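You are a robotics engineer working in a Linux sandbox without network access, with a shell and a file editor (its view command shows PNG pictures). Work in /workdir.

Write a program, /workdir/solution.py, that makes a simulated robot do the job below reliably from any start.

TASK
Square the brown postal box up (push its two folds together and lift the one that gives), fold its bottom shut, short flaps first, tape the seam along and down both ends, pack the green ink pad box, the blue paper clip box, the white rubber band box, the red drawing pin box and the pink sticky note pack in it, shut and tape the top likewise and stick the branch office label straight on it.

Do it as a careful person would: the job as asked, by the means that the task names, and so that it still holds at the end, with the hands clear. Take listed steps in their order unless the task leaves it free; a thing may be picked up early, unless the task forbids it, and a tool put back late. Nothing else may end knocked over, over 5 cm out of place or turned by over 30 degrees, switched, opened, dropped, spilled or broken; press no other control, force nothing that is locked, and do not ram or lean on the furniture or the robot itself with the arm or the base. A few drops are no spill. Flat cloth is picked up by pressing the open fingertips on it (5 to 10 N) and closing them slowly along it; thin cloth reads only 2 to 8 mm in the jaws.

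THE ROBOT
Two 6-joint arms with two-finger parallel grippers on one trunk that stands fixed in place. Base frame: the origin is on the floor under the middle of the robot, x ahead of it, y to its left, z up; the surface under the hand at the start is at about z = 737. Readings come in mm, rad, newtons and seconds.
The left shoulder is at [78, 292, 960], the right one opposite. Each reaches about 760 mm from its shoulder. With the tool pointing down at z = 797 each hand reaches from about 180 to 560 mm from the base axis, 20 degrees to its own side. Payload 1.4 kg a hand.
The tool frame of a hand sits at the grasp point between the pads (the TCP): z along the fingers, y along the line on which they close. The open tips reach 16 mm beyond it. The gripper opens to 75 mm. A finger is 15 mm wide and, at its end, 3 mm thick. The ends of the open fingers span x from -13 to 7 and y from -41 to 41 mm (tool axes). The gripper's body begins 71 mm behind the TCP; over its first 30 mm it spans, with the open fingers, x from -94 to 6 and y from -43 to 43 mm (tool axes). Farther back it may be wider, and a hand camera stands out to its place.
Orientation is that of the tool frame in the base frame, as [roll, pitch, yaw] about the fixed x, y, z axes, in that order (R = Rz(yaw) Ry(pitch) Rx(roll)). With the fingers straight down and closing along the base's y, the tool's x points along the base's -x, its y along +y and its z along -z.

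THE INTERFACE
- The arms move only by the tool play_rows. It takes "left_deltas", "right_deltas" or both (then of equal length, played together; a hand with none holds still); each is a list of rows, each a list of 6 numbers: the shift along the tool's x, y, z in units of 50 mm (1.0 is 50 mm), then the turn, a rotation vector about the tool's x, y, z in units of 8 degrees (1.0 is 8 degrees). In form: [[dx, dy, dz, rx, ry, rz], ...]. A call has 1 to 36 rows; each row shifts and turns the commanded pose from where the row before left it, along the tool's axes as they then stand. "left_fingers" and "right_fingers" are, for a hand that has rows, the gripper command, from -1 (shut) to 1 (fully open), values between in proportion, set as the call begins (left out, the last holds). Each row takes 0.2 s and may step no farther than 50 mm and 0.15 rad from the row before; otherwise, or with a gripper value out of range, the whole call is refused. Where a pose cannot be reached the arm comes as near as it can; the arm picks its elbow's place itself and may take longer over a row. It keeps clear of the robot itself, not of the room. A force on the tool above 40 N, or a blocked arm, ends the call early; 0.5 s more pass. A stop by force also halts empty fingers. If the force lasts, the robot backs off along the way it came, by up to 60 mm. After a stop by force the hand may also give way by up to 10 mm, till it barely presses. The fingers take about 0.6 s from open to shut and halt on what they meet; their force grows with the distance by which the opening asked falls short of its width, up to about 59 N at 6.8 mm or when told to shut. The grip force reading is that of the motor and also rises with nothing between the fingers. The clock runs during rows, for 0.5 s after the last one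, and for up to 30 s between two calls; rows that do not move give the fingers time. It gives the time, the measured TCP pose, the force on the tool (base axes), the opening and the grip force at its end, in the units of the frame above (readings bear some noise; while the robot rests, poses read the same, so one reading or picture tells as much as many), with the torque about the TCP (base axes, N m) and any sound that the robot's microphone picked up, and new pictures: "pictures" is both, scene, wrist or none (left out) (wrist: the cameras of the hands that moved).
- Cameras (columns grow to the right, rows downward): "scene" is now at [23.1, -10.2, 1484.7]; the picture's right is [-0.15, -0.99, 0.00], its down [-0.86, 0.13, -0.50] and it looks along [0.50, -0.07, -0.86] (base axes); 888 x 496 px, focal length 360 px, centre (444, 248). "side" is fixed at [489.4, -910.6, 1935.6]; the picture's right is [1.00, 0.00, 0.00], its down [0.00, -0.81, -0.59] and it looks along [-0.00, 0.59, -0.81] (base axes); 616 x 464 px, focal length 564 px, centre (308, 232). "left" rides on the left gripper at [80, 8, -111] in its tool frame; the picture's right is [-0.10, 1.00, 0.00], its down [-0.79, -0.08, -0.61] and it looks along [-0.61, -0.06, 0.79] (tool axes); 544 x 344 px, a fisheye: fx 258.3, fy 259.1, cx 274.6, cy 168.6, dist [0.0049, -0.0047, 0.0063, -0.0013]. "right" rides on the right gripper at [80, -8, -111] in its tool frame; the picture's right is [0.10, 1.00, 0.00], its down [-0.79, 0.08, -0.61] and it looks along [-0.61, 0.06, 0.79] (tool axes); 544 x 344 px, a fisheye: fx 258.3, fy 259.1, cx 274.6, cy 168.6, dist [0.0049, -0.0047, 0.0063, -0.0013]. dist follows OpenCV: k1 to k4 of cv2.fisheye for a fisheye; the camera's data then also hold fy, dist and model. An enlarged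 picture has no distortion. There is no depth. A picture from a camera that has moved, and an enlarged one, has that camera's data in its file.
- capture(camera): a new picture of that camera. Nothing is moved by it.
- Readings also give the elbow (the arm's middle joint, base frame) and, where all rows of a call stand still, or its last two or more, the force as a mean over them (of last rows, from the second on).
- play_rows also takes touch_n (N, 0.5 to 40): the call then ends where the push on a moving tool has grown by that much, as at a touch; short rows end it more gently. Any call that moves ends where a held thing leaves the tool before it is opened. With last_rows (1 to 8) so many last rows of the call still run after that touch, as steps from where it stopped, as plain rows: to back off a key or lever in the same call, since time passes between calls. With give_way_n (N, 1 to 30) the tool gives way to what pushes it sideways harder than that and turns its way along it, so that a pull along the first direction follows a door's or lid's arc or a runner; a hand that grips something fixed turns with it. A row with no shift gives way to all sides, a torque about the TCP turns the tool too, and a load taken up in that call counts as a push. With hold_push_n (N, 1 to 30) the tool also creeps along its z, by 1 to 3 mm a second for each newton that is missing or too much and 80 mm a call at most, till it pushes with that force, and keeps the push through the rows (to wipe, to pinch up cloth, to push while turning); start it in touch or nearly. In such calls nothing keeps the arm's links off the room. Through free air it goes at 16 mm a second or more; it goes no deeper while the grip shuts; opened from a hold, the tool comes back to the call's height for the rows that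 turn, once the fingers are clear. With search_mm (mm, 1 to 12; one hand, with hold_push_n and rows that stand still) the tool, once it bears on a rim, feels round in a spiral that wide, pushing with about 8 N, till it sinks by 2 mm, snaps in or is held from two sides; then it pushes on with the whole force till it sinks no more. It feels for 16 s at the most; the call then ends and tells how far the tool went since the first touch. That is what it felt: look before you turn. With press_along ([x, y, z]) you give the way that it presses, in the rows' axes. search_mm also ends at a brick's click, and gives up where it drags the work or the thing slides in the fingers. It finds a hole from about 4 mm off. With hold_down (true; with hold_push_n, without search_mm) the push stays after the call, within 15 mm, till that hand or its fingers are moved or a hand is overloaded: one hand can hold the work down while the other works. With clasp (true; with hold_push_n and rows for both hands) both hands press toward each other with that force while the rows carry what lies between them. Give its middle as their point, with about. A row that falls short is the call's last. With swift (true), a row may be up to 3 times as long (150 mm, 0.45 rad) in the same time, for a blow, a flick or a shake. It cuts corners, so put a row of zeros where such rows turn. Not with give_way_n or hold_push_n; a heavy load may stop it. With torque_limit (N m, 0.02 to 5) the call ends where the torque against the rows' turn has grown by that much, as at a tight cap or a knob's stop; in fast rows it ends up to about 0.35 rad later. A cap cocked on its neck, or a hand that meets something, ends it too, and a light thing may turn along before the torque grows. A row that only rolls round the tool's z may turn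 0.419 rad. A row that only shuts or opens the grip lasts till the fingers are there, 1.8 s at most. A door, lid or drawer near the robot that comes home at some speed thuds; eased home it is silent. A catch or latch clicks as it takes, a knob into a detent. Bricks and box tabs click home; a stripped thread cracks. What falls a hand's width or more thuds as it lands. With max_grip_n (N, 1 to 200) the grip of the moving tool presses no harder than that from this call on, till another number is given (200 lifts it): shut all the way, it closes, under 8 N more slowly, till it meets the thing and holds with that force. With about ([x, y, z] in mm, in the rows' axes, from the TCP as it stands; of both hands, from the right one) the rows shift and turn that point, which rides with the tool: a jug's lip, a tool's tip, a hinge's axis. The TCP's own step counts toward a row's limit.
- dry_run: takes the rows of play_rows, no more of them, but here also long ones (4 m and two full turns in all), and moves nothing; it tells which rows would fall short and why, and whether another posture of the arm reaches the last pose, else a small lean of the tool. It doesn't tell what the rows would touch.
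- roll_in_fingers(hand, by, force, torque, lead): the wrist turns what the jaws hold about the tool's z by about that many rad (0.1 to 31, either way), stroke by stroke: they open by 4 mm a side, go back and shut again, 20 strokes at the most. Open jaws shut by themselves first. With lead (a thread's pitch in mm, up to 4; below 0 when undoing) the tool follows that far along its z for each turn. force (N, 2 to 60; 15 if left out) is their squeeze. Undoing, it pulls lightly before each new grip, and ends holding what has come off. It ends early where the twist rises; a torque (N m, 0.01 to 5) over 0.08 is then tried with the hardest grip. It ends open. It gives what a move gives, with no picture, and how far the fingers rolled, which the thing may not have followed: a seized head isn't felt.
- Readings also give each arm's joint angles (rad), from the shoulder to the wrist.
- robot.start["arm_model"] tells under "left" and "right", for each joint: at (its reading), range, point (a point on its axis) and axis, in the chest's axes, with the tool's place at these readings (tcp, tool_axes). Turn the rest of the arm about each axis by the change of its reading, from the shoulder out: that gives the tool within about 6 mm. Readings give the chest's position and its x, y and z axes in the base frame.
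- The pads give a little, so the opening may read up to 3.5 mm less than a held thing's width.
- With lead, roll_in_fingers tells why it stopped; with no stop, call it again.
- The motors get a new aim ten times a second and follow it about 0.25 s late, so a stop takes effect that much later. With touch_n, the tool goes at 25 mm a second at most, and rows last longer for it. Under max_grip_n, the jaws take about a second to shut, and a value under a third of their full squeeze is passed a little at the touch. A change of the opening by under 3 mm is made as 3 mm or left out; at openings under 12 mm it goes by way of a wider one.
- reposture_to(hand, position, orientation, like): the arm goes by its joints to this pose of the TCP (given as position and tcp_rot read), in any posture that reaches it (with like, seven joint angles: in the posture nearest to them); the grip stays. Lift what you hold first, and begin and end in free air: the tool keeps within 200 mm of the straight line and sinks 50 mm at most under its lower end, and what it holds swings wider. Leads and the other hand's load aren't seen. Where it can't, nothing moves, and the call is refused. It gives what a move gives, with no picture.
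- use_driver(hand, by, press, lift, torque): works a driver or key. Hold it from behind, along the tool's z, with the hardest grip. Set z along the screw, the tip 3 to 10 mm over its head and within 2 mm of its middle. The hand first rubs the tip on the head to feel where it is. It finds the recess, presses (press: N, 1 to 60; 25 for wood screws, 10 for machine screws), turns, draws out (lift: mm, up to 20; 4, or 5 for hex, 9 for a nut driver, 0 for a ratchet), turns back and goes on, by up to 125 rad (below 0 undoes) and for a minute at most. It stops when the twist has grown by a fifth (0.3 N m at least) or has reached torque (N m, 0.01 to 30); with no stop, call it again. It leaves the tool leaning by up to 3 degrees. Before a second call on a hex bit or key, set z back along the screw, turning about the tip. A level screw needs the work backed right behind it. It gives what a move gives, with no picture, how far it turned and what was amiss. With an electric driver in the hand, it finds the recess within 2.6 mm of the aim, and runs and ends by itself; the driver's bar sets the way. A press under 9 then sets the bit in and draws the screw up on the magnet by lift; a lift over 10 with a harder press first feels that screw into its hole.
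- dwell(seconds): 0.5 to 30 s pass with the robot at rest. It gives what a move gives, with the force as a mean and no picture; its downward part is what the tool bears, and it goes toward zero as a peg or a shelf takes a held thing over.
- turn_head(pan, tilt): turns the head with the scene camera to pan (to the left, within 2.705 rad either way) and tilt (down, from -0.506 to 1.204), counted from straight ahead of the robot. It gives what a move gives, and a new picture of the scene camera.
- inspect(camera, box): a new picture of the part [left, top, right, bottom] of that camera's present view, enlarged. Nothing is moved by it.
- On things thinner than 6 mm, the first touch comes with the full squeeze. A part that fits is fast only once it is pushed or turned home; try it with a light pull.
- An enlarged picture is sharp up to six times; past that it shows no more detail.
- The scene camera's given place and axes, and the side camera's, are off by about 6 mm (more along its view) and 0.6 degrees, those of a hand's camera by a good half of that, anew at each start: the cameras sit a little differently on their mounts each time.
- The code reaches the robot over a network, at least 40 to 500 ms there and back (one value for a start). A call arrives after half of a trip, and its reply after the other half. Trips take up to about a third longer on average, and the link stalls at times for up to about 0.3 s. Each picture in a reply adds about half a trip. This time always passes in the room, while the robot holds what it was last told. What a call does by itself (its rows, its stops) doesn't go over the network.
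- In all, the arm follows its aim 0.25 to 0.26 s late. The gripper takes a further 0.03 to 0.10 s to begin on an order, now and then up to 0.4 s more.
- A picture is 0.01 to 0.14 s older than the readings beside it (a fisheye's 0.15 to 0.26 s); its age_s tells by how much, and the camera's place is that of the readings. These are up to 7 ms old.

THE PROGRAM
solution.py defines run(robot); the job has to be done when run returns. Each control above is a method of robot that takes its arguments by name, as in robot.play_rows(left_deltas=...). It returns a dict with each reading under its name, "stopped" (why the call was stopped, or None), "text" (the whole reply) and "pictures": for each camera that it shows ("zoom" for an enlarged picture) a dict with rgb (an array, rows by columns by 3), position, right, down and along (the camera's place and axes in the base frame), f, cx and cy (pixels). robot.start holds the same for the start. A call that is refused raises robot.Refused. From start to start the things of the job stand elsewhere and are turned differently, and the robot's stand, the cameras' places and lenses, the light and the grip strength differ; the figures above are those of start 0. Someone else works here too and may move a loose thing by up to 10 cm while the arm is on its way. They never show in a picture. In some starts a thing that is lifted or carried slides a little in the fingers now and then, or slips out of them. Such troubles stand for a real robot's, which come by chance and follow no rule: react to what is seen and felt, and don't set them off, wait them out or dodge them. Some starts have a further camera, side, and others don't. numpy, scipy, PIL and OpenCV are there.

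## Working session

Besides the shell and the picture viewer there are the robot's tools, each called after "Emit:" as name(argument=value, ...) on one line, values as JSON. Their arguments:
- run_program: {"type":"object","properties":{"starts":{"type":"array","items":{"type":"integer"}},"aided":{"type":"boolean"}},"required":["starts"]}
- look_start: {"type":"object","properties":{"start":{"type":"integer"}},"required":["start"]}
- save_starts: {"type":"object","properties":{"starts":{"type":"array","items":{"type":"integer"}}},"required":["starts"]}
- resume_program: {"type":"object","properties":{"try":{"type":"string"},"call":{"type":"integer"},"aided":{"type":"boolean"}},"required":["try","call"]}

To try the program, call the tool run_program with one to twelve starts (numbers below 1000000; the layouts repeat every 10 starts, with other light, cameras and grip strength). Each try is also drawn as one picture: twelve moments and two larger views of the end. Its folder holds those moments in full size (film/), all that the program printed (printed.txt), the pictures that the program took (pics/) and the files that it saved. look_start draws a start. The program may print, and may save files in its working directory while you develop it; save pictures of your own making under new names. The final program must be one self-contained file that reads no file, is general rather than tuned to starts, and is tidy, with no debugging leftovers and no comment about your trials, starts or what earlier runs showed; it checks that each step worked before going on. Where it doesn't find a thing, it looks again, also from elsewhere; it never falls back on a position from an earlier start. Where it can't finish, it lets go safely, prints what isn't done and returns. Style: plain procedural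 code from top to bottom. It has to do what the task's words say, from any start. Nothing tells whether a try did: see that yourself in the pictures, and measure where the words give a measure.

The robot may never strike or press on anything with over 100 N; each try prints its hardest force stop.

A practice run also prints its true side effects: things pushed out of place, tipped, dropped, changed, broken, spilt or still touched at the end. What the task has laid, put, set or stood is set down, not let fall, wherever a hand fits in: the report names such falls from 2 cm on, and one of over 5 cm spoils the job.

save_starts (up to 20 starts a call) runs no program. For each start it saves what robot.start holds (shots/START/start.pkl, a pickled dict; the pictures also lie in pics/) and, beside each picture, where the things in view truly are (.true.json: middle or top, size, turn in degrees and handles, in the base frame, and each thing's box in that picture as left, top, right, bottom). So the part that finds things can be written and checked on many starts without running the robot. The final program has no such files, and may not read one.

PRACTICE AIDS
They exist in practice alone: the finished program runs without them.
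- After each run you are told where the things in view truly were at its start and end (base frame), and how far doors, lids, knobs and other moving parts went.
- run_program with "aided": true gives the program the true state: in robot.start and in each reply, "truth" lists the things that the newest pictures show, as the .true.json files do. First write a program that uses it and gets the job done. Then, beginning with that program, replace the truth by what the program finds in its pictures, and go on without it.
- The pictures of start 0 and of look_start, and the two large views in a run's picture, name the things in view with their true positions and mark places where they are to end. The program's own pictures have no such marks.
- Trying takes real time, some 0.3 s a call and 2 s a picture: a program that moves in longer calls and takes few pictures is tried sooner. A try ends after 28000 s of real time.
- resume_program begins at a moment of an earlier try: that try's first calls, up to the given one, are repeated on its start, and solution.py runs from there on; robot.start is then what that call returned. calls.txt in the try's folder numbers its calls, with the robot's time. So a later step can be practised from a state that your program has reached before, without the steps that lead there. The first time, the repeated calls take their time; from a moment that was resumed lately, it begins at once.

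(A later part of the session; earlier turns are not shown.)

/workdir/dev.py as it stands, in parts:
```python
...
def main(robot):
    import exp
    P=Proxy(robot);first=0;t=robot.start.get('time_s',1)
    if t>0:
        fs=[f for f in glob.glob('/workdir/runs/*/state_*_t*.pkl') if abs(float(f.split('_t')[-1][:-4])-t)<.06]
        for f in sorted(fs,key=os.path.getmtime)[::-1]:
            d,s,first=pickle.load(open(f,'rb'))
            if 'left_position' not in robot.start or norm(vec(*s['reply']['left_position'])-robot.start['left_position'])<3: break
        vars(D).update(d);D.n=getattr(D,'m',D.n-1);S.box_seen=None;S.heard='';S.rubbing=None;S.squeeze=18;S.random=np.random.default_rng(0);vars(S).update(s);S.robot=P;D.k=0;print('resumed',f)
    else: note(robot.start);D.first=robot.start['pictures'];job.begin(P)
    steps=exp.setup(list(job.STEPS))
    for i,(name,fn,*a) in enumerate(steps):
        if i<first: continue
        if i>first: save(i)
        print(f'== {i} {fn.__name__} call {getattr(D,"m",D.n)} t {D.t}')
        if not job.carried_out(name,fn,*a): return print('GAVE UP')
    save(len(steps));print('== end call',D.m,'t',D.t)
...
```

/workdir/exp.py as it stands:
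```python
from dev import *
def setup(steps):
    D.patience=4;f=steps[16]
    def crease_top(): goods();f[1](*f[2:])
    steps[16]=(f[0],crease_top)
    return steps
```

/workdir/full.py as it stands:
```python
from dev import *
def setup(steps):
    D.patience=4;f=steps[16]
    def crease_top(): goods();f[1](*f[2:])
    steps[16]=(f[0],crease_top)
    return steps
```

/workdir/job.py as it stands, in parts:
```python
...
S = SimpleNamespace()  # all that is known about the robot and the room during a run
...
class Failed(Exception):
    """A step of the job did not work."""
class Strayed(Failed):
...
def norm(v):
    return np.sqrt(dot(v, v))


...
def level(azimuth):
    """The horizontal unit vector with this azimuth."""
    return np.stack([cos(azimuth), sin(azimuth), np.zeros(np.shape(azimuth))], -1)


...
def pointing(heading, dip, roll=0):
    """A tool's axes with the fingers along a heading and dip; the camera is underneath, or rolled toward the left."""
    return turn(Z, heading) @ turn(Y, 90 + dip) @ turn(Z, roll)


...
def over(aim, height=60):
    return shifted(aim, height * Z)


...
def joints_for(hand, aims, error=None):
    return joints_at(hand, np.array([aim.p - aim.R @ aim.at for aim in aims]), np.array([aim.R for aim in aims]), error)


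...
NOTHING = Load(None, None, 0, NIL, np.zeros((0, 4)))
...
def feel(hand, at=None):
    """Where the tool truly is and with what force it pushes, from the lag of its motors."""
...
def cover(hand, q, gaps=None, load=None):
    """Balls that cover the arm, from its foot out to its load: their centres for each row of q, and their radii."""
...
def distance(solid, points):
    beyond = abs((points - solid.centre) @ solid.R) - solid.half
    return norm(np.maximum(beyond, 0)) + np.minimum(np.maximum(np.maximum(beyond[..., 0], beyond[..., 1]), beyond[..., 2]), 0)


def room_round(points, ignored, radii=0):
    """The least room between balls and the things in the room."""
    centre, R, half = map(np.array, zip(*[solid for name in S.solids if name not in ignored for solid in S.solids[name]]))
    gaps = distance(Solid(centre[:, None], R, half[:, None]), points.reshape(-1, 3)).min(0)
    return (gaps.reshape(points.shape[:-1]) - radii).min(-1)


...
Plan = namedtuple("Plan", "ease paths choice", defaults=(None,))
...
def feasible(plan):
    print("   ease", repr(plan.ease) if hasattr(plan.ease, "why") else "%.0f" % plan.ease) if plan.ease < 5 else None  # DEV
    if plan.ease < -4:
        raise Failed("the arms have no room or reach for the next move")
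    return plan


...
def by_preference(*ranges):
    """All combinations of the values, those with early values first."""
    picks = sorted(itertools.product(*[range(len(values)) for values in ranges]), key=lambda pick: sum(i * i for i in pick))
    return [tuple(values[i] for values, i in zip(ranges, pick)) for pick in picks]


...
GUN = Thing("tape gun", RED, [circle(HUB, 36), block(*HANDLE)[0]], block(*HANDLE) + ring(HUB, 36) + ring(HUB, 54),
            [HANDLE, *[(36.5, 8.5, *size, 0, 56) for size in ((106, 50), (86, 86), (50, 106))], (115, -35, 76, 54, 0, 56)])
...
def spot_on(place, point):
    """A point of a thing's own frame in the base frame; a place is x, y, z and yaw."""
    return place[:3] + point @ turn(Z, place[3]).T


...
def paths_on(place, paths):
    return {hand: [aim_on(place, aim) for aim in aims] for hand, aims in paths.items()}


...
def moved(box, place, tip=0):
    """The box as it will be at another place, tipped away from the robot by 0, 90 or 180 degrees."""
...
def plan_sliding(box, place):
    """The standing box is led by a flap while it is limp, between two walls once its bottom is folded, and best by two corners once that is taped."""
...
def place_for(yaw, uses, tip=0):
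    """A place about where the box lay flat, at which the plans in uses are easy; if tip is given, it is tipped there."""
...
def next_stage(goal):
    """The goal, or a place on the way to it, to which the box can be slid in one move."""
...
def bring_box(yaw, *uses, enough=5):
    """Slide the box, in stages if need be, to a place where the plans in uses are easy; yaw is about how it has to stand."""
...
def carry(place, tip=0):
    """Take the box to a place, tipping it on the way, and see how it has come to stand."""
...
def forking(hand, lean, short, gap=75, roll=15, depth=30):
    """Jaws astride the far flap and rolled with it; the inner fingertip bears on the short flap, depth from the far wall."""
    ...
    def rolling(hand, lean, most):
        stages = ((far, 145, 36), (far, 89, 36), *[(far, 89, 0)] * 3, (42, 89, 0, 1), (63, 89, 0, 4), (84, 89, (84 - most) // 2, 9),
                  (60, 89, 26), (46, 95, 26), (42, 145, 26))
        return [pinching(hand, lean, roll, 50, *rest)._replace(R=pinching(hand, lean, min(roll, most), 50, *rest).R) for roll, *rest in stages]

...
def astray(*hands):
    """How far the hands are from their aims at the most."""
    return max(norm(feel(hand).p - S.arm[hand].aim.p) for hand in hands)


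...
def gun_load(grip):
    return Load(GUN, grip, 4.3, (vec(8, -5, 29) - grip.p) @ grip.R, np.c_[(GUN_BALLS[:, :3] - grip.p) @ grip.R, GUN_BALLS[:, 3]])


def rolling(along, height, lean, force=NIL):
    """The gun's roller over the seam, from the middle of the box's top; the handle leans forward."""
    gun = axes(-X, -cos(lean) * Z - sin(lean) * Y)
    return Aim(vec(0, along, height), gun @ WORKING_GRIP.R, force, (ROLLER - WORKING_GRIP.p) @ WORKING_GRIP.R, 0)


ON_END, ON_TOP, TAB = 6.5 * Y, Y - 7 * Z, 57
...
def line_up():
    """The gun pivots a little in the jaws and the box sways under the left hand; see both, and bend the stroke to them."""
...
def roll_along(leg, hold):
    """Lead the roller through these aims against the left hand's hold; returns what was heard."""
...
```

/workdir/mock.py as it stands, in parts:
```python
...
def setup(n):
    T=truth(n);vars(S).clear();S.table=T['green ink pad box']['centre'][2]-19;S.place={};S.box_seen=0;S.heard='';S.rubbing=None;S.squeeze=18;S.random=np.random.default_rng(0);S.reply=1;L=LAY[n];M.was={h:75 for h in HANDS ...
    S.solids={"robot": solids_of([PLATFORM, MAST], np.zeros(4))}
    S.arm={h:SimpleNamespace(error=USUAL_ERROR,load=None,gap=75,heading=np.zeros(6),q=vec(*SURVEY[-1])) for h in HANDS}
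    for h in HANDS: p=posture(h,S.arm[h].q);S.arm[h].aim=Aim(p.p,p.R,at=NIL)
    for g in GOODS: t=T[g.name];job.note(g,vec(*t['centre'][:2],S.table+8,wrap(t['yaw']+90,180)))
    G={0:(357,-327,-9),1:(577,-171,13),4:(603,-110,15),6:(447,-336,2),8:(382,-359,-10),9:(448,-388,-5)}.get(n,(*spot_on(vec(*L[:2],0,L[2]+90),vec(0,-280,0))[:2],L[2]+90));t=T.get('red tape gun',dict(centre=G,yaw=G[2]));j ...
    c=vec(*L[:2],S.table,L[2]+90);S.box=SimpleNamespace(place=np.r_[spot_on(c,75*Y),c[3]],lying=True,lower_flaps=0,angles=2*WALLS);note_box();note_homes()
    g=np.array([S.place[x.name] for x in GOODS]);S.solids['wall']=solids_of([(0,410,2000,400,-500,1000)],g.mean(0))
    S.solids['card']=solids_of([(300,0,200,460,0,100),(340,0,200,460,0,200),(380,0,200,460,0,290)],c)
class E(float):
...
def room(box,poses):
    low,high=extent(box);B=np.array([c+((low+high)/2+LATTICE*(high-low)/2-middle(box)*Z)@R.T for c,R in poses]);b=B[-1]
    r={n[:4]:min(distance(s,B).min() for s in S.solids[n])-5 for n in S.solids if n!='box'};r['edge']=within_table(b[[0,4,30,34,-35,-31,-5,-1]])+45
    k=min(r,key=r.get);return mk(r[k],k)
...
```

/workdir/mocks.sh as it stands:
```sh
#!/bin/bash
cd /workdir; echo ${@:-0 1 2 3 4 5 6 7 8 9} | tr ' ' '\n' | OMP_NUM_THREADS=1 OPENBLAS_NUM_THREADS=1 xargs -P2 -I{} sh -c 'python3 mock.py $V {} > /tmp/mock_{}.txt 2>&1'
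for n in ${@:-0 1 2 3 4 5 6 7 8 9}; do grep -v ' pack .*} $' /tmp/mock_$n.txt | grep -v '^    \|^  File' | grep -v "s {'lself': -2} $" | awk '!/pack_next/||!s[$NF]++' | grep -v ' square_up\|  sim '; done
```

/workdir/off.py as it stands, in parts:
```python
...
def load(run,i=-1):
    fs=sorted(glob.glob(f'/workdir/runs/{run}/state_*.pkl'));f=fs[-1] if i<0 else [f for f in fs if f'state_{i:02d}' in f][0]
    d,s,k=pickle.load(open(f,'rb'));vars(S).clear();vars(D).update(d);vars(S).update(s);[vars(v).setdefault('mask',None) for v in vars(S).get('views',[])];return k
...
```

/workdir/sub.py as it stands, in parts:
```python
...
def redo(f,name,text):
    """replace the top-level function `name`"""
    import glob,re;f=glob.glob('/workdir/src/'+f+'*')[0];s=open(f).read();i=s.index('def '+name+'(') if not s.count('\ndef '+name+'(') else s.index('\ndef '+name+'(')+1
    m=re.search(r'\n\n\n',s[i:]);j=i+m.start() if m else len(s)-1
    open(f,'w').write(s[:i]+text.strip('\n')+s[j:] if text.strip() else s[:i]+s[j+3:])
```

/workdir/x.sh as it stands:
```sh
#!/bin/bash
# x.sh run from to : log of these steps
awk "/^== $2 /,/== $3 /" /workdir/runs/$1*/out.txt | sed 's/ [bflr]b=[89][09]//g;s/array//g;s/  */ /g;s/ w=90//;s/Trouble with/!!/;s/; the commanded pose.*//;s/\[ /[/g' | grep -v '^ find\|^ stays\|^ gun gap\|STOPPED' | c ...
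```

```bash
cd /workdir && cat > t.py <<'EOF'
from mock import *
load('109_start114',3)
print(S.table,[ (s.centre.round(),s.half.round()) for s in S.solids['card']], S.arm['right'].error[0],S.arm['left'].error[0])
for p in [(453,86,10),(465,75,7),(458,68,8),(440,50,8),(430,30,5),(410,20,5),(440,10,10),(400,50,10)]:
    b=moved(S.box,vec(p[0],p[1],S.table,p[2]));print(p,[u(b).ease for u in (job.plan_standing,*FOLDING)],job.plan_sliding(S.box,b.place).ease)
load('109_start115',20)
for p in [(420,145,85),(418,148,90),(438,-51,51),(450,0,60),(450,50,65),(450,100,75),(430,100,75),(440,-90,45)]:
    b=moved(S.box,vec(p[0],p[1],S.table,p[2]));print(p,[u(b).ease for u in (job.plan_standing,job.plan_taping)])
print([ (s.centre.round(),s.half.round(),s.R[:,2]) for s in S.solids['card']])
EOF
python3 t.py | sed 's/np.float64//g;s/\(\.[0-9]\)[0-9]*/\1/g'
```

```text
746.6 [(array([913., 272., 851.]), array([183., 230.,  69.]))] [-0.1  0.2  0.4  1.5  1.4  3.5] [ 0.6  0.5  0.3 -0.8  1.1 -1.3]
(453, 86, 10) [13edge, 1rreach@0, 16rq5-@0, 15lq4+@9, 3rreach@5, 12lq4+@0] 8lreach@11
(465, 75, 7) [16edge, 5rreach@0, 16rq5-@0, 12lq4+@9, 2rreach@5, 5lq4+@0] -1lreach@11
(458, 68, 8) [10edge, 4rreach@0, 16rq5-@0, 16lq5-@1, 7rreach@5, 11lq4+@0] 3lreach@11
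(440, 50, 8) [-10edge, 11rq5-@0, 16rq5-@0, 16lq5-@9, 14rreach@5, 10lq5-@10] -inf
(430, 30, 5) [-30edge, 11lq5-@0, 16rq5-@0, 16lq5-@9, 22rreach@5, 10lq5-@10] -inf
(410, 20, 5) [-52edge, 11rq5-@0, 16rq5-@0, 16lq5-@0, 16rreach@5, 10lq5-@0] -inf
(440, 10, 10) [-14edge, 4rreach@0, 10rq4+@9, 17lq5-@0, 11rreach@5, 11lq5-@0] -inf
(400, 50, 10) [-45edge, 10rq5-@0, 16rq5-@0, 16lq5-@9, 10rreach@5, 10lq5-@0] -inf
(420, 145, 85) [2edge, 0rq4-@6]
(418, 148, 90) [9edge, -10rq3-@1]
(438, -51, 51) [0edge, 1r:rob@6]
(450, 0, 60) [-21edge, 1r:rob@6]
(450, 50, 65) [-26edge, 1r:rob@6]
(450, 100, 75) [-29edge, 1r:rob@6]
(430, 100, 75) [-9edge, 0r:rob@6]
(440, -90, 45) [-15tape, 1r:rob@6]
[(array([774., 165., 834.]), array([180., 237.,  69.]), array([ 0.8,  0.1, -0.5]))]
```

```bash
cd /workdir && cat > t.py <<'EOF'
from off import *
load('109_start115',20)
for p in [(438,-51,51),(450,50,65),(500,90,75),(480,-50,45)]:
  top=vec(*p[:2],S.table+94.6,p[2]);print(p)
  for stroke,rise,holds in((sum(FIRST_HALF,[]),70,[((h,d),Aim(vec(0,78,4),pointing(h,d),-21*Z,TIP,75)) for h,d in by_preference((-95,-110,-80),(45,35,55))]),(sum(SECOND_HALF,[]),40,[((a,h,d),Aim(vec(60,a,4),pointing(h,d),-18*Z,TIP,0)) for a,h,d in by_preference((20,-20),(-150,-130,-170,-115),(35,45,25))])):
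    out=[]
    for k,hold in holds:
        way=paths_on(top,{"left":[hold]*len(stroke)+[over(hold,rise)]*2,"right":stroke+stroke[::len(stroke)-1]});C=[]
        for h in HANDS:
            q,m=joints_for(h,way[h]);c,r=cover(h,q,[a.gap for a in way[h]],gun_load(WORKING_GRIP) if h=='right' else None);C+=[c,r+np.where(r>35,20,7.5)]
            if h=='left': ml=m.min();rr=room_round(c[:,4:],('box',),r[4:]).min()
        d=norm(C[0][:,:,None]-C[2][:,None])-C[1][:,None]-C[3];out.append((round(min(d.min(),ml,rr)),k,round(d.min()),tuple(map(int,np.unravel_index(d.argmin(),d.shape))),round(ml),round(rr)))
    print('  ',*sorted(out)[::-1][:3])
EOF
python3 t.py
```

```text
(438, -51, 51)
   (36, (-95, 45), 36, (11, 26, 47), 43, 67) (35, (-80, 35), 35, (11, 34, 47), 35, 39) (33, (-95, 35), 38, (11, 24, 47), 33, 65)
   (17, (20, -150, 25), 18, (3, 4, 43), 17, 137) (14, (20, -150, 35), 14, (3, 4, 43), 27, 139) (14, (-20, -130, 25), 14, (0, 36, 47), 32, 143)
(450, 50, 65)
   (31, (-95, 45), 36, (11, 26, 47), 31, 46) (30, (-80, 45), 32, (13, 16, 15), 33, 30) (26, (-110, 45), 26, (11, 26, 47), 31, 71)
   (10, (20, -130, 25), 10, (4, 3, 43), 32, 161) (10, (20, -150, 25), 10, (4, 3, 43), 17, 153) (7, (20, -150, 35), 7, (4, 3, 43), 27, 155)
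(500, 90, 75)
   (36, (-95, 45), 36, (11, 26, 47), 37, 79) (32, (-80, 45), 32, (13, 16, 15), 40, 70) (30, (-80, 35), 35, (11, 34, 47), 30, 66)
   (18, (20, -150, 25), 18, (0, 34, 47), 19, 143) (17, (20, -170, 35), 17, (0, 24, 47), 25, 108) (17, (-20, -150, 25), 17, (0, 34, 47), 20, 112)
(480, -50, 45)
   (38, (-95, 35), 38, (11, 24, 47), 41, 125) (36, (-95, 45), 36, (11, 26, 47), 52, 127) (35, (-80, 35), 35, (11, 34, 47), 40, 96)
   (-3, (20, -130, 25), -3, (2, 8, 43), 24, 130) (-11, (20, -130, 35), -11, (2, 8, 43), 33, 137) (-14, (-20, -130, 25), -14, (3, 5, 43), 25, 110)
```

```bash
cd /workdir && grep -h " over \| alone " runs/109*/out.txt | sed 's/array//g;s/  */ /g;s/\[ /[/g;s/ [bflr][bt]=-\?[0-9]*//g' | cut -c1-120;  ./x.sh 109_start118 1 2 170 | grep -v 'moved \[-\?[01] -\?[01] -\?[01]\]'
```

```text
55 alone [-1.9 23.5 0.6] yaw+2.7 w=95 | r[2 7 8]F[-2 -2 -9] 
65 alone [5.2 6.5 0.1] yaw+1.4 w=96 | r[-6 6 6]F[-1 1 -12] 
67 over [8.9 -23.5 0.1] yaw+2.3 w=135 | r[5 -20 12]F[3 6 -22] 
39 alone [5.6 14.2 -0. ] yaw+1.7 w=96 | r[0 6 7]F[-1 1 -12] 
56 alone [-2.6 24.6 2.2] yaw+3.1 w=96 | r[2 7 8]F[0 0 -11] 
58 over [-0.2 -0.4 2.2] yaw+3.3 w=135 | r[-6 -15 12]F[3 5 -22] 
39 alone [6.9 24.6 2.9] yaw+1.5 w=96 | r[-5 8 6]F[0 1 -12] 
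41 over [7.5 5.1 2.7] yaw+2.1 w=135 | r[-5 -14 11]F[5 4 -20] 
39 alone [11.4 23.3 0.8] yaw-2.5 w=94 | r[-1 5 6]F[0 1 -12] 
41 over [12.1 -5.3 0.6] yaw-3.5 w=135 | r[3 -18 12]F[1 7 -24] 
39 alone [8.6 22.9 2.7] yaw+0.1 w=92 | r[1 6 6]F[0 1 -12] 
41 over [4.2 -9.6 2.4] yaw-0.2 w=135 | r[-7 -14 12]F[2 5 -23] 
38 alone [5.4 22.9 1.9] yaw-0.9 w=94 | r[6 5 6]F[-1 0 -10] 
40 over [5.1 1.3 1.9] yaw-3.3 w=135 | r[0 -11 9]F[3 5 -23] 
125 alone [-1.5 33.2 -0. ] yaw-0.5 w=94 | r[4 12 9]F[-1 0 -15] 
127 over [-7.6 9. -0.5] yaw-4.6 w=135 | r[-7 -3 12]F[2 4 -25] 
37 alone [2. 34.3 4.8] yaw-1.7 w=93 | r[3 8 7]F[0 1 -12] 
39 over [-2.6 3. 4.6] yaw-1.4 w=135 | r[-5 -13 14]F[3 5 -23] 
== 1 square_up call 14 t 45.1
 ease 4
 box [485 -21 -21 2 0 0 0 0] moved [-1 -2 0] q 0.17 18 true [-0.6 1.6 0.6] yaw+0.5 w=2
 rise [-0.4 1.1]
 offset span 365.2 [1.8 -0.1 1.7] [6.9 5.3 3.5] [2.7 1.7 -0.6]
 height 93.6 span 93.9 [9.3 50.1 22.3] [-0.5 -1.2 0.6]
 box [431 -78 1 3 0 0 0 0] moved [-55 -59 23] q 0.23 37 true [-0.1 1.2 0.3] yaw+0.2 w=2
 box [432 -19 1 3 0 0 0 0] moved [6 -2 0] q 0.23 42 true [-0.3 1.3 0.3] yaw+0.2 w=2
 rise [-0.6 0.9]
 offset span 317.7 [-1.7 -0. -0.9] [-6.9 32.2 7.3] [-8.9 -20.2 4.7]
 box [431 -22 3 3 0 0 0 0] moved [-1 -2 2] q 0.22 61 true [-0.4 -0.2 0.1] yaw+0.1 w=2
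 rise [-0.7 0.7]
 offset span 367.5 [-0.2 -0.1 0.3] [-2.2 6.4 -1.3] [-1.2 4. -0.2]
!! squaring the box up: stopped in row 8 (left hand): the force on the tool passed its limit at 40 N (the readings are from after the stop)
78 in square_up folds_give move play
79 trouble [3.5 14.5 0.9] yaw-3.4 w=5 | 
 box [430 -4 -12 3 0 0 0 0] moved [-2 18 -15] q 0.23 83 true [-0.5 0.3 0.1] yaw-0.1 w=2
 rise [-0.2 0.7]
 offset span 323.7 [1.9 3.5 1.6] [2.9 23.1 9. ] [-13.2 -20.8 6. ]
 box [428 -12 -10 3 0 0 0 0] moved [-1 -8 2] q 0.22 102 true [-1.3 -0.1 -0.1] yaw+0.2 w=2
 rise [-0.7 0.4]
 offset span 364.4 [2. 2.2 -0.4] [0.7 7.1 0.4] [-2.4 2. -0.5]
 height 82.1 span 149.3 [-0.9 0.2 -4.6] [2.1 14. -4.7]
120 35 [1.6 18.2 0.1] yaw-1.4 w=32 | l[-2 2 -2]F[-2 -14 -2] r[-1 0 -5]F[2 14 -5] 
123 98 [-1.5 -58.2 2.1] yaw-0.6 w=95 | l[-3 19 -7]F[0 -8 -4] r[4 12 9]F[-1 0 -15] 
125 alone [-1.5 33.2 -0. ] yaw-0.5 w=94 | r[4 12 9]F[-1 0 -15] 
127 over [-7.6 9. -0.5] yaw-4.6 w=135 | r[-7 -3 12]F[2 4 -25] 
 box [407 -101 -16 83 0 0 0 0] moved [-5 -1 -6] q 0.24 130 true [-0.3 -2.4 -0.2] yaw+0.3 w=84
== 2 stand_up call 129 t 268.6
```

```bash
cd /workdir && ./ed <<'EOF'
sub('60','98, 112, 126, 137]','98, 112, 122, 131]')
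sub('64','forking(hand, lean, short, 40, 0, 142)','forking(hand, lean, short, 38, 0, 137)')
sub('70','(quality > 0.15)','(quality > 0.08)')
sub('30','''        room.append((centres[..., 2] - radii - S.table)[:, radii > (9 if "table" in touching else 0)].min(1))''','''        room.append((centres[..., 2] - radii).min(1) - S.table + 12 * ("table" in touching))''')
sub('30','''        covers[hand] = cover(hand, q, [aim.gap for aim in aims], load if hand == "right" else None)
''','''        if abs(asked - q).max() > 5:  # the robot refuses a pose that lies in its own body, even if the arm never gets there
            centres, radii = cover(hand, asked, load=NOTHING)
            spare = min(spare, (distance(S.solids["robot"][0], centres) - radii)[:, 4:].min())
        covers[hand] = cover(hand, q, [aim.gap for aim in aims], load if hand == "right" else None)
''')
sub('70','''("box", GUN.name), load=gun_load''','''("box", "table", GUN.name), load=gun_load''',0)
sub('55','''    S.table_top = ''','''    feet += [card.centre + side * card.R[:, 1] for card in S.solids["card"] for side in (-120, 120)]
    S.table_top = ''')
sub('55','''    S.home, S.gun_home = np.r_[spot_on(S.box.place, -75 * Y), S.box.place[3]], None''','''    S.home, S.gun_home, S.gun_taken = np.r_[spot_on(S.box.place, -75 * Y), S.box.place[3]], S.place[GUN.name], False''')
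sub('70','''    if S.gun_home is None:
        S.gun_home = S.place[GUN.name]
''','''    if not S.gun_taken:  # if it has been shifted meanwhile, it goes back near both of its places
        shift = S.place[GUN.name] - S.gun_home
        S.gun_home, S.gun_taken = S.place[GUN.name] - shift * 25 / max(norm(shift[:2]), 50), True
''')
redo('62','bring_box','''def bring_box(yaw, *uses, enough=5):
    """Slide the box, in stages if need be, to a place where the plans in uses are easy; yaw is about how it has to stand."""
    goal, overshoot, nudges = None, 0, 0
    for _ in range(7):
        ease = min(use(S.box).ease for use in uses)
        if ease < enough:
            goal = goal or place_for(yaw, uses)
        if ease >= enough or ease >= max(min(goal.ease - 3, 3) - 2 * nudges, -3):
            feasible(Plan(ease, {}))  # DEV
            return
        stage = next_stage(goal.choice - overshoot)
        nudge = norm(stage - S.box.place) < 25
        carry(stage)
        overshoot, nudges = np.clip(S.box.place - stage, -8, 8) * nudge, nudges + nudge
    raise Failed("the box did not get to where it can be worked on")
''')
sub('70','''FIRST_HALF = [[rolling(-140, 15, 8), rolling(-140, -TAB, 0),''','''FIRST_HALF = [[rolling(-149, 15, 8), rolling(-146, -TAB, 0),''')
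sub('70','''rolling(-98, 20, 10), rolling(-96, 12, 10), rolling(-94, 12, 10, ON_TOP)],
              [rolling(10, 12, 5, ON_TOP)]]''','''rolling(-98, 20, 10)],
              [rolling(-96, 12, 10), rolling(-94, 12, 10, ON_TOP), rolling(10, 12, 5, ON_TOP)]]''')
sub('70','''    sounds = [roll_along(leg, hold) for leg in first_half]
''','''    sounds = [roll_along(climb, hold), roll_along(corner, hold, 35)]
    if (corner[-1].p - feel("right").p) @ level(S.box.place[3] + 90) > 14:  # the tape's pull has kept the roller below the edge
        sounds.append(roll_along([over(corner[-2], 10), over(corner[-1], 8)], hold))
    sounds.append(roll_along(along, hold))
''')
sub('70','first_half, second_half = line_up()','(climb, corner, along), second_half = line_up()')
sub('70','def roll_along(leg, hold):','def roll_along(leg, hold, leeway=26):')
sub('70','astray("right") > 24','astray("right") > leeway')
EOF
sed -i "s/D.patience=4/D.patience=14/" exp.py full.py; sed -i "s/S.rubbing=None;/S.gun_taken=True;/" dev.py; ./mocks.sh | grep -v "16 crease.*box\|label.*branch"
```

```text
Traceback (most recent call last):
KeyError: 'card'
Traceback (most recent call last):
KeyError: 'card'
Traceback (most recent call last):
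KeyError: 'card'
Traceback (most recent call last):
KeyError: 'card'
Traceback (most recent call last):
KeyError: 'card'
Traceback (most recent call last):
KeyError: 'card'
Traceback (most recent call last):
KeyError: 'card'
Traceback (most recent call last):
KeyError: 'card'
Traceback (most recent call last):
KeyError: 'card'
Traceback (most recent call last):
KeyError: 'card'
```

```bash
cd /workdir && sed -i 's/;note_box();note_homes()/;note_box()/; s/(380,0,200,460,0,290)\],c)/&;note_homes()/' mock.py && ./mocks.sh | grep -v "16 crease.*box\|label.*branch"; cat src/75_pack.py
```

```text
L 0 [417. -60. 736.  -9.]
  20 turn_for_taping [  1 -85  45] 22s  2rq4-@6 4lq4-@10
  21 tape_seam [  1 -85  45] 1s  2rq4-@6
L 1 [568. 119. 744.  25.]
  20 turn_for_taping [-67 -69  39] 8s  4rq6+@1
L 2 [469. 143. 748.  14.]
  21 tape_seam [ -9 -70  55] 2s {'arms': -3} 
L 3 [478.  71. 750. -12.]
  16 crease_short_flap [-21   0  25] 2s  4tape 2tape 0rreach@0
  17 crease_short_flap [-21   0  25] 0s  0rreach@0
  18 fold_near_flap [-21   0  25] 1s  0rreach@0
  19 fold_far_flap [-21   0  25] 0s  3rreach@0
L 4 [556. 168. 730.  10.]
  2 stand_up [ -94 -106   -2] 15s  1lq4-@0
  3 crease_short_flap [ -94 -106   -2] 5s  4rreach@0
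  4 crease_short_flap [ -94 -106   -2] 0s  4rreach@0
  5 fold_near_flap [ -94 -106   -2] 1s  4rreach@0
  7 turn_for_taping [ -44 -120   54] 15s  2tape 3lreach@0
  9 overturn [-48 -73  11] 5s  3rreach@11
  18 fold_near_flap [ -80 -102   -5] 1s {'r:branch': -5} 
L 5 [402.  53. 732.   7.]
  2 stand_up [-42 -42 -13] 27s  4r:rob@0
  20 turn_for_taping [ 48 -77  41] 14s  2r:rob@6
  21 tape_seam [ 48 -77  41] 1s  2r:rob@6
L 6 [457. -46. 742.   3.]
L 7 [441. -59. 730. -15.]
  20 turn_for_taping [-12 -17  56] 22s  0r:rob@6
  21 tape_seam [-12 -17  56] 1s  0r:rob@6
L 8 [458. -89. 734. -21.]
  20 turn_for_taping [  4 161  89] 28s  4r:rob@6
  21 tape_seam [  4 161  89] 1s  4r:rob@6
L 9 [ 481. -118.  739.   -4.]
# ---------------------------------------------------------------- packing
# The hand is nearly as long as the box, so its slant settles where along the box it sets a thing down.

FLOOR, PACKED_END = 7.5, -99
Slot = namedtuple("Slot", "slants across right_end bottom")


def size_of(good):
    _, _, length, width, _, height = good.blocks[0]
    return length, width, height


def packing_order():
    """The goods and their slots: two at the box's right end, the two nearest in its middle, and the last on top."""
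    by_distance = sorted(GOODS, key=lambda good: norm(S.place[good.name][:3] - SHOULDER["left"]))
    first, second, last = sorted(by_distance[2:], key=size_of)
    slanting = (35, 41)
    ends = [(first, Slot(slanting, -33, PACKED_END, FLOOR)), (second, Slot(slanting, 33, PACKED_END, FLOOR))]
    middles = [(good, Slot(range(0, int((80 - size_of(other)[0]) / 1.7), 3), slot.across, PACKED_END + size_of(other)[0] + 9, FLOOR))
               for good, (other, slot) in zip(by_distance[1::-1], ends)]
    return ends + middles + [(last, Slot(slanting, 26, PACKED_END, FLOOR + size_of(second)[2]))]


def plan_packing(box, good, slot):
    """The way down into a slot; the choice is the grip that goes with it."""
    length, width, height = size_of(good)
    touching = [other.name for other in GOODS] + ["box", "table"]

    def plan(slant):
        along = max(-6 - 1.7 * slant, -62)
        grip = Aim(vec(min(slot.right_end - along, -13) + length / 2, 0, max(21, height - 5)), pointing(0, 90 - slant), NIL, NIL, width + 20)
        way = [Aim(vec(slot.across * share, along, z), turn(Y, -slot.across / 4) @ pointing(-90, 90 - lean), NIL, NIL, 0) for share, z, lean
               in ((0.5, 215, max(slant, 25)), (0.7, 110, max(slant, 6)), (0.8, 75, slant), (1, slot.bottom + grip.p[2], slant))]
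        pick, put = rate({"left": [aim_on(S.place[good.name], grip)]}, touching), rate(paths_on(box.place, {"left": way}), touching, grip)
        return put._replace(ease=min(put.ease + 3, pick.ease + 9, room_beside(box_solid(box), pick.paths)))
    return easiest(map(plan, slot.slants))


def plan_all_packing(box):
    return Plan(min(plan_packing(box, good, slot).ease for good, slot in S.packing), {})


def holds(good):
    """Whether the left fingers have a good, which may have come to lie on its side."""
    return min(abs(gap("left") + 1 - size) for size in size_of(good)[1:]) < 4.5


def put_in(good, slot):
    bring_box(azimuth(S.home), plan_all_packing, enough=0)
    _, paths, grip = plan_packing(S.box, good, slot)
    aim = reach_for(good, "left", grip, 65 * Z)
    move({"left": [over(aim, 30), aim]}, mm=15)
    settle("left")
    fingers("left", 0, rows=5, max_grip_n=22)
    print("   gap", gap("left"))  # DEV
    if not holds(good):
        move({"left": [aim, over(aim)]})
        raise Failed(f"the fingers missed the {good.name}")
    S.arm["left"].load = Load(good, grip, 0.6, -grip.p @ grip.R, np.array([np.r_[(15 * Z - grip.p) @ grip.R, 30]]))
    del S.solids[good.name]
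    move({"left": [over(S.arm["left"].aim, 70)]}, mm=15, rest=0)
    travel(starts(paths))
    move(part(paths, 1, 3), mm=12)
    settle("left")
    goal = paths["left"][-1]
    move({"left": [over(goal, 4), pushing(goal, -1.5 * Z)]}, mm=7)
    short, loose = feel("left").p - goal.p, gap("left") + 9
    print("   down", grip.p, short, feel("left").force)  # DEV
    trace("in")  # DEV
    if norm(short[:2]) > 25 or slot.bottom + short[2] + size_of(good)[2] > 84 or not holds(good):
        raise Failed(f"the {good.name} did not go into the box")
    S.arm["left"].load, S.place[good.name] = None, np.r_[goal.p[:2], S.table, 0]
    goal = over(goal, max(0, short[2] - 3))
    move({"left": [opened(goal, loose)]}, rest=2, max_grip_n=200)
    move({"left": [opened(aim, loose) for aim in [over(goal, 22)] + paths["left"][-2::-1]]}, mm=14, rest=0)


def packed(good):
    """Whether a good is in the box. One that has left the fingers near its rim or beside it is looked for."""
    def depth():
        return -distance(box_solid(S.box), S.place[good.name][:3] + 70 * Z)
    look_at_box(8 * FLAPS, hands=("left",))
    if good.name not in S.solids and depth() < 25:
        try:
            look_for(good, "left")
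        except Failed:
            return depth() > -100  # so near to the box, only its walls can hide it
    return depth() > 0


def pack_next():
    good, slot = S.packing[0]
    if not packed(good):
        put_in(good, slot)
    if not packed(good):
        raise Failed(f"the {good.name} lies beside the box")
    S.solids.pop(good.name, None)
    del S.packing[0]
```

Emit:
run_program(starts=[120,121,122,123,124,125,126,127,128,129], aided=true)

```text
start 120: the program ran to its end; ended at 471 s after 191 calls; force stops 0; side effects: none; picture: runs/110_start120/film.png
truly, at the start (base frame, mm): green ink pad box middle [494.0, 313.0, 764.0], turned -99.0 degrees; brown postal box inside top [389.0, 20.0, 823.0], turned -99.0 degrees; blue paper clip box middle [385.0, 330.0, 766.0], turned -99.0 degrees; white rubber band box middle [547.0, 213.0, 768.0], turned -99.0 degrees; red drawing pin box middle [367.0, 242.0, 767.0], turned -99.0 degrees; pink sticky note pack middle [454.0, 228.0, 769.0], turned -99.0 degrees; branch office label middle [359.0, -502.0, 820.0], turned -75.0 degrees; brown postal box back bottom flap middle [323.0, -121.0, 756.0], turned to 0.0 degrees (shut 90.0, open 0.0); brown postal box back wall middle [405.0, -134.0, 756.0], turned to 178.0 degrees (shut 90.0, open 0.0); brown postal box front bottom flap middle [345.0, 27.0, 747.0], turned to 0.0 degrees (shut 90.0, open 0.0); brown postal box right wall middle [400.0, -169.0, 749.0], turned to 2.0 degrees (shut 90.0, open 0.0); brown postal box left bottom flap middle [355.0, 61.0, 753.0], turned to 0.0 degrees (shut 90.0, open 0.0); brown postal box left wall middle [434.0, 49.0, 753.0], turned to 2.0 degrees (shut 90.0, open 0.0); brown postal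 box back top flap middle [488.0, -147.0, 756.0], turned to 0.0 degrees (shut 90.0, open 0.0); brown postal box right top flap middle [479.0, -181.0, 749.0], turned to -0.0 degrees (shut 90.0, open 0.0); brown postal box front top flap middle [511.0, 1.0, 747.0], turned to 0.0 degrees (shut 90.0, open 0.0)
truly, at the end (base frame, mm): brown postal box middle [399.0, -119.0, 866.0], turned -25.0 degrees; green ink pad box middle [494.0, 313.0, 764.0], turned -99.0 degrees; brown postal box inside top [432.0, -49.0, 906.0], turned -25.0 degrees; blue paper clip box middle [385.0, 330.0, 766.0], turned -99.0 degrees; white rubber band box middle [547.0, 213.0, 768.0], turned -99.0 degrees; red drawing pin box middle [367.0, 242.0, 767.0], turned -99.0 degrees; pink sticky note pack middle [454.0, 228.0, 769.0], turned -99.0 degrees; branch office label middle [359.0, -502.0, 820.0], turned -75.0 degrees; red tape gun middle [622.0, -361.0, 774.0], turned 122.0 degrees; label feeder middle [384.0, -496.0, 782.0], turned -75.0 degrees; brown postal box right wall middle [534.0, -98.0, 866.0], turned to 89.0 degrees (shut 90.0, open 0.0); brown postal box right bottom flap middle [500.0, -81.0, 910.0], turned to 87.0 degrees (shut 90.0, open 0.0); brown postal box right top flap middle [534.0, -98.0, 786.0], turned to 0.0 degrees (shut 90.0, open 0.0); brown postal box front bottom flap middle [412.0, -91.0, 935.0], turned to 52.3 degrees (shut 90.0, open 0.0); brown postal box front top flap middle [399.0, -118.0, 782.0], turned to 0.9 degrees (shut 90.0, open 0.0); goods board middle [465.0, 272.0, 749.0], turned -99.0 degrees
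truly, parts that move: brown postal box back bottom flap turns from 90 (shut) to 0 (open) degrees: 0 at the start, -13.2 to 79 on the way, 39.4 at the end; brown postal box back wall turns from 90 (shut) to 0 (open) degrees: 178 at the start, 45 to 178 on the way, 91 at the end; brown postal box front bottom flap turns from 90 (shut) to 0 (open) degrees: 0 at the start, -0.9 to 90.3 on the way, 52.3 at the end; brown postal box right wall turns from 90 (shut) to 0 (open) degrees: 2 at the start, 2 to 135 on the way, 89 at the end; brown postal box left bottom flap turns from 90 (shut) to 0 (open) degrees: 0 at the start, 0 to 110.2 on the way, 87.9 at the end; brown postal box left wall turns from 90 (shut) to 0 (open) degrees: 2 at the start, 2 to 135 on the way, 89 at the end; brown postal box back top flap turns from 90 (shut) to 0 (open) degrees: 0 at the start, -2.3 to 0.6 on the way, 0.6 at the end; brown postal box right top flap turns from 90 (shut) to 0 (open) degrees: -0 at the start, -0 to -0 on the way, 0 at the end

start 121: the program ran to its end; ended at 1960 s after 649 calls; force stops 0; side effects: none; picture: runs/110_start121/film.png
truly, at the start (base frame, mm): green ink pad box middle [455.0, 477.0, 763.0], turned -86.0 degrees; brown postal box inside top [500.0, 170.0, 823.0], turned -65.0 degrees; blue paper clip box middle [345.0, 469.0, 765.0], turned -86.0 degrees; white rubber band box middle [529.0, 392.0, 767.0], turned -86.0 degrees; red drawing pin box middle [348.0, 379.0, 766.0], turned -86.0 degrees; pink sticky note pack middle [435.0, 385.0, 768.0], turned -86.0 degrees; branch office label middle [605.0, -331.0, 819.0], turned -74.0 degrees; brown postal box front bottom flap middle [460.0, 151.0, 746.0], turned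 to 0.0 degrees (shut 90.0, open 0.0); brown postal box left bottom flap middle [448.0, 185.0, 753.0], turned to 0.0 degrees (shut 90.0, open 0.0); goods board middle [436.0, 430.0, 748.0], turned -86.0 degrees; brown postal box back bottom flap middle [523.0, 15.0, 755.0], turned to 0.0 degrees (shut 90.0, open 0.0); brown postal box right bottom flap middle [541.0, -15.0, 749.0], turned to -0.0 degrees (shut 90.0, open 0.0); brown postal box left wall middle [521.0, 218.0, 753.0], turned to 2.0 degrees (shut 90.0, open 0.0); brown postal box back wall middle [599.0, 50.0, 755.0], turned to 178.0 degrees (shut 90.0, open 0.0); brown postal box left top flap middle [594.0, 252.0, 753.0], turned to 0.0 degrees (shut 90.0, open 0.0); red tape gun middle [577.0, -171.0, 773.0], turned 13.0 degrees
truly, at the end (base frame, mm): brown postal box middle [579.0, 125.0, 792.0], turned -22.0 degrees; green ink pad box middle [608.0, 50.0, 792.0], turned -114.0 degrees; brown postal box inside top [550.0, 54.0, 752.0], turned -22.0 degrees; blue paper clip box middle [533.0, 19.0, 763.0], turned -112.0 degrees; white rubber band box middle [615.0, 54.0, 766.0], turned -114.0 degrees; red drawing pin box middle [540.0, 87.0, 764.0], turned -110.0 degrees; pink sticky note pack middle [596.0, -8.0, 767.0], turned -112.0 degrees; branch office label middle [560.0, 83.0, 839.0], turned -112.0 degrees; brown postal box back top flap middle [531.0, 20.0, 837.0], turned to 90.2 degrees (shut 90.0, open 0.0); brown postal box left top flap middle [479.0, 81.0, 834.0], turned to 89.9 degrees (shut 90.0, open 0.0); brown postal box front top flap middle [564.0, 89.0, 837.0], turned to 90.2 degrees (shut 90.0, open 0.0); brown postal box back wall middle [516.0, -16.0, 792.0], turned to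 87.9 degrees (shut 90.0, open 0.0); brown postal box right top flap middle [617.0, 29.0, 834.0], turned to 89.9 degrees (shut 90.0, open 0.0); brown postal box left wall middle [444.0, 96.0, 792.0], turned to 92.1 degrees (shut 90.0, open 0.0); brown postal box back bottom flap middle [531.0, 20.0, 746.0], turned to 90.0 degrees (shut 90.0, open 0.0); brown postal box left bottom flap middle [479.0, 81.0, 750.0], turned to 89.7 degrees (shut 90.0, open 0.0)
truly, parts that move: brown postal box front bottom flap turns from 90 (shut) to 0 (open) degrees: 0 at the start, -1 to 90.3 on the way, 90 at the end; brown postal box left bottom flap turns from 90 (shut) to 0 (open) degrees: 0 at the start, 0 to 110.1 on the way, 89.7 at the end; brown postal box back bottom flap turns from 90 (shut) to 0 (open) degrees: 0 at the start, -14.2 to 90.3 on the way, 90 at the end; brown postal box right bottom flap turns from 90 (shut) to 0 (open) degrees: -0 at the start, -0 to 115 on the way, 89.7 at the end; brown postal box left wall turns from 90 (shut) to 0 (open) degrees: 2 at the start, 2 to 135 on the way, 92.1 at the end; brown postal box back wall turns from 90 (shut) to 0 (open) degrees: 178 at the start, 45 to 178 on the way, 87.9 at the end; brown postal box left top flap turns from 90 (shut) to 0 (open) degrees: 0 at the start, -0.6 to 109.9 on the way, 89.9 at the end; brown postal box front top flap turns from 90 (shut) to 0 (open) degrees: 0 at the start, -10.7 to 90.3 on the way, 90.2 at the end

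start 122: the program ran to its end; ended at 1440 s after 513 calls; force stops 0; side effects: none; picture: runs/110_start122/film.png
truly, at the start (base frame, mm): green ink pad box middle [392.0, 503.0, 763.0], turned -75.0 degrees; brown postal box inside top [412.0, 206.0, 823.0], turned -76.0 degrees; blue paper clip box middle [286.0, 475.0, 765.0], turned -75.0 degrees; white rubber band box middle [481.0, 433.0, 767.0], turned -75.0 degrees; red drawing pin box middle [305.0, 387.0, 766.0], turned -75.0 degrees; pink sticky note pack middle [390.0, 409.0, 768.0], turned -75.0 degrees; branch office label middle [580.0, -300.0, 820.0], turned -52.0 degrees; brown postal box back bottom flap middle [405.0, 50.0, 755.0], turned to 0.0 degrees (shut 90.0, open 0.0); brown postal box front bottom flap middle [369.0, 195.0, 746.0], turned to 0.0 degrees (shut 90.0, open 0.0); brown postal box back wall middle [486.0, 70.0, 755.0], turned to 178.0 degrees (shut 90.0, open 0.0); brown postal box left bottom flap middle [364.0, 230.0, 753.0], turned to 0.0 degrees (shut 90.0, open 0.0); goods board middle [382.0, 454.0, 748.0], turned -75.0 degrees; brown postal box left wall middle [442.0, 249.0, 753.0], turned to 2.0 degrees (shut 90.0, open 0.0); red tape gun middle [519.0, -138.0, 773.0], turned 13.0 degrees; brown postal box back top flap middle [567.0, 90.0, 755.0], turned to 0.0 degrees (shut 90.0, open 0.0); brown postal box left top flap middle [519.0, 269.0, 753.0], turned to 0.0 degrees (shut 90.0, open 0.0)
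truly, at the end (base frame, mm): brown postal box middle [534.0, 183.0, 792.0], turned -59.0 degrees; green ink pad box middle [518.0, 104.0, 793.0], turned -150.0 degrees; brown postal box inside top [468.0, 144.0, 752.0], turned -59.0 degrees; white rubber band box middle [526.0, 103.0, 767.0], turned -151.0 degrees; red drawing pin box middle [493.0, 167.0, 764.0], turned -150.0 degrees; pink sticky note pack middle [471.0, 67.0, 768.0], turned -149.0 degrees; branch office label middle [497.0, 161.0, 839.0], turned 33.0 degrees; brown postal box left top flap middle [430.0, 208.0, 834.0], turned to 89.9 degrees (shut 90.0, open 0.0); brown postal box front top flap middle [501.0, 164.0, 837.0], turned to 90.2 degrees (shut 90.0, open 0.0); brown postal box back top flap middle [434.0, 125.0, 837.0], turned to 90.2 degrees (shut 90.0, open 0.0); brown postal box right top flap middle [505.0, 81.0, 834.0], turned to 89.9 degrees (shut 90.0, open 0.0); brown postal box left wall middle [410.0, 241.0, 792.0], turned to 90.1 degrees (shut 90.0, open 0.0); brown postal box back wall middle [401.0, 106.0, 792.0], turned to 89.9 degrees (shut 90.0, open 0.0); brown postal box right wall middle [524.0, 48.0, 792.0], turned to 90.1 degrees (shut 90.0, open 0.0); brown postal box left bottom flap middle [430.0, 208.0, 750.0], turned to 89.7 degrees (shut 90.0, open 0.0); brown postal box front bottom flap middle [501.0, 164.0, 746.0], turned to 90.0 degrees (shut 90.0, open 0.0)
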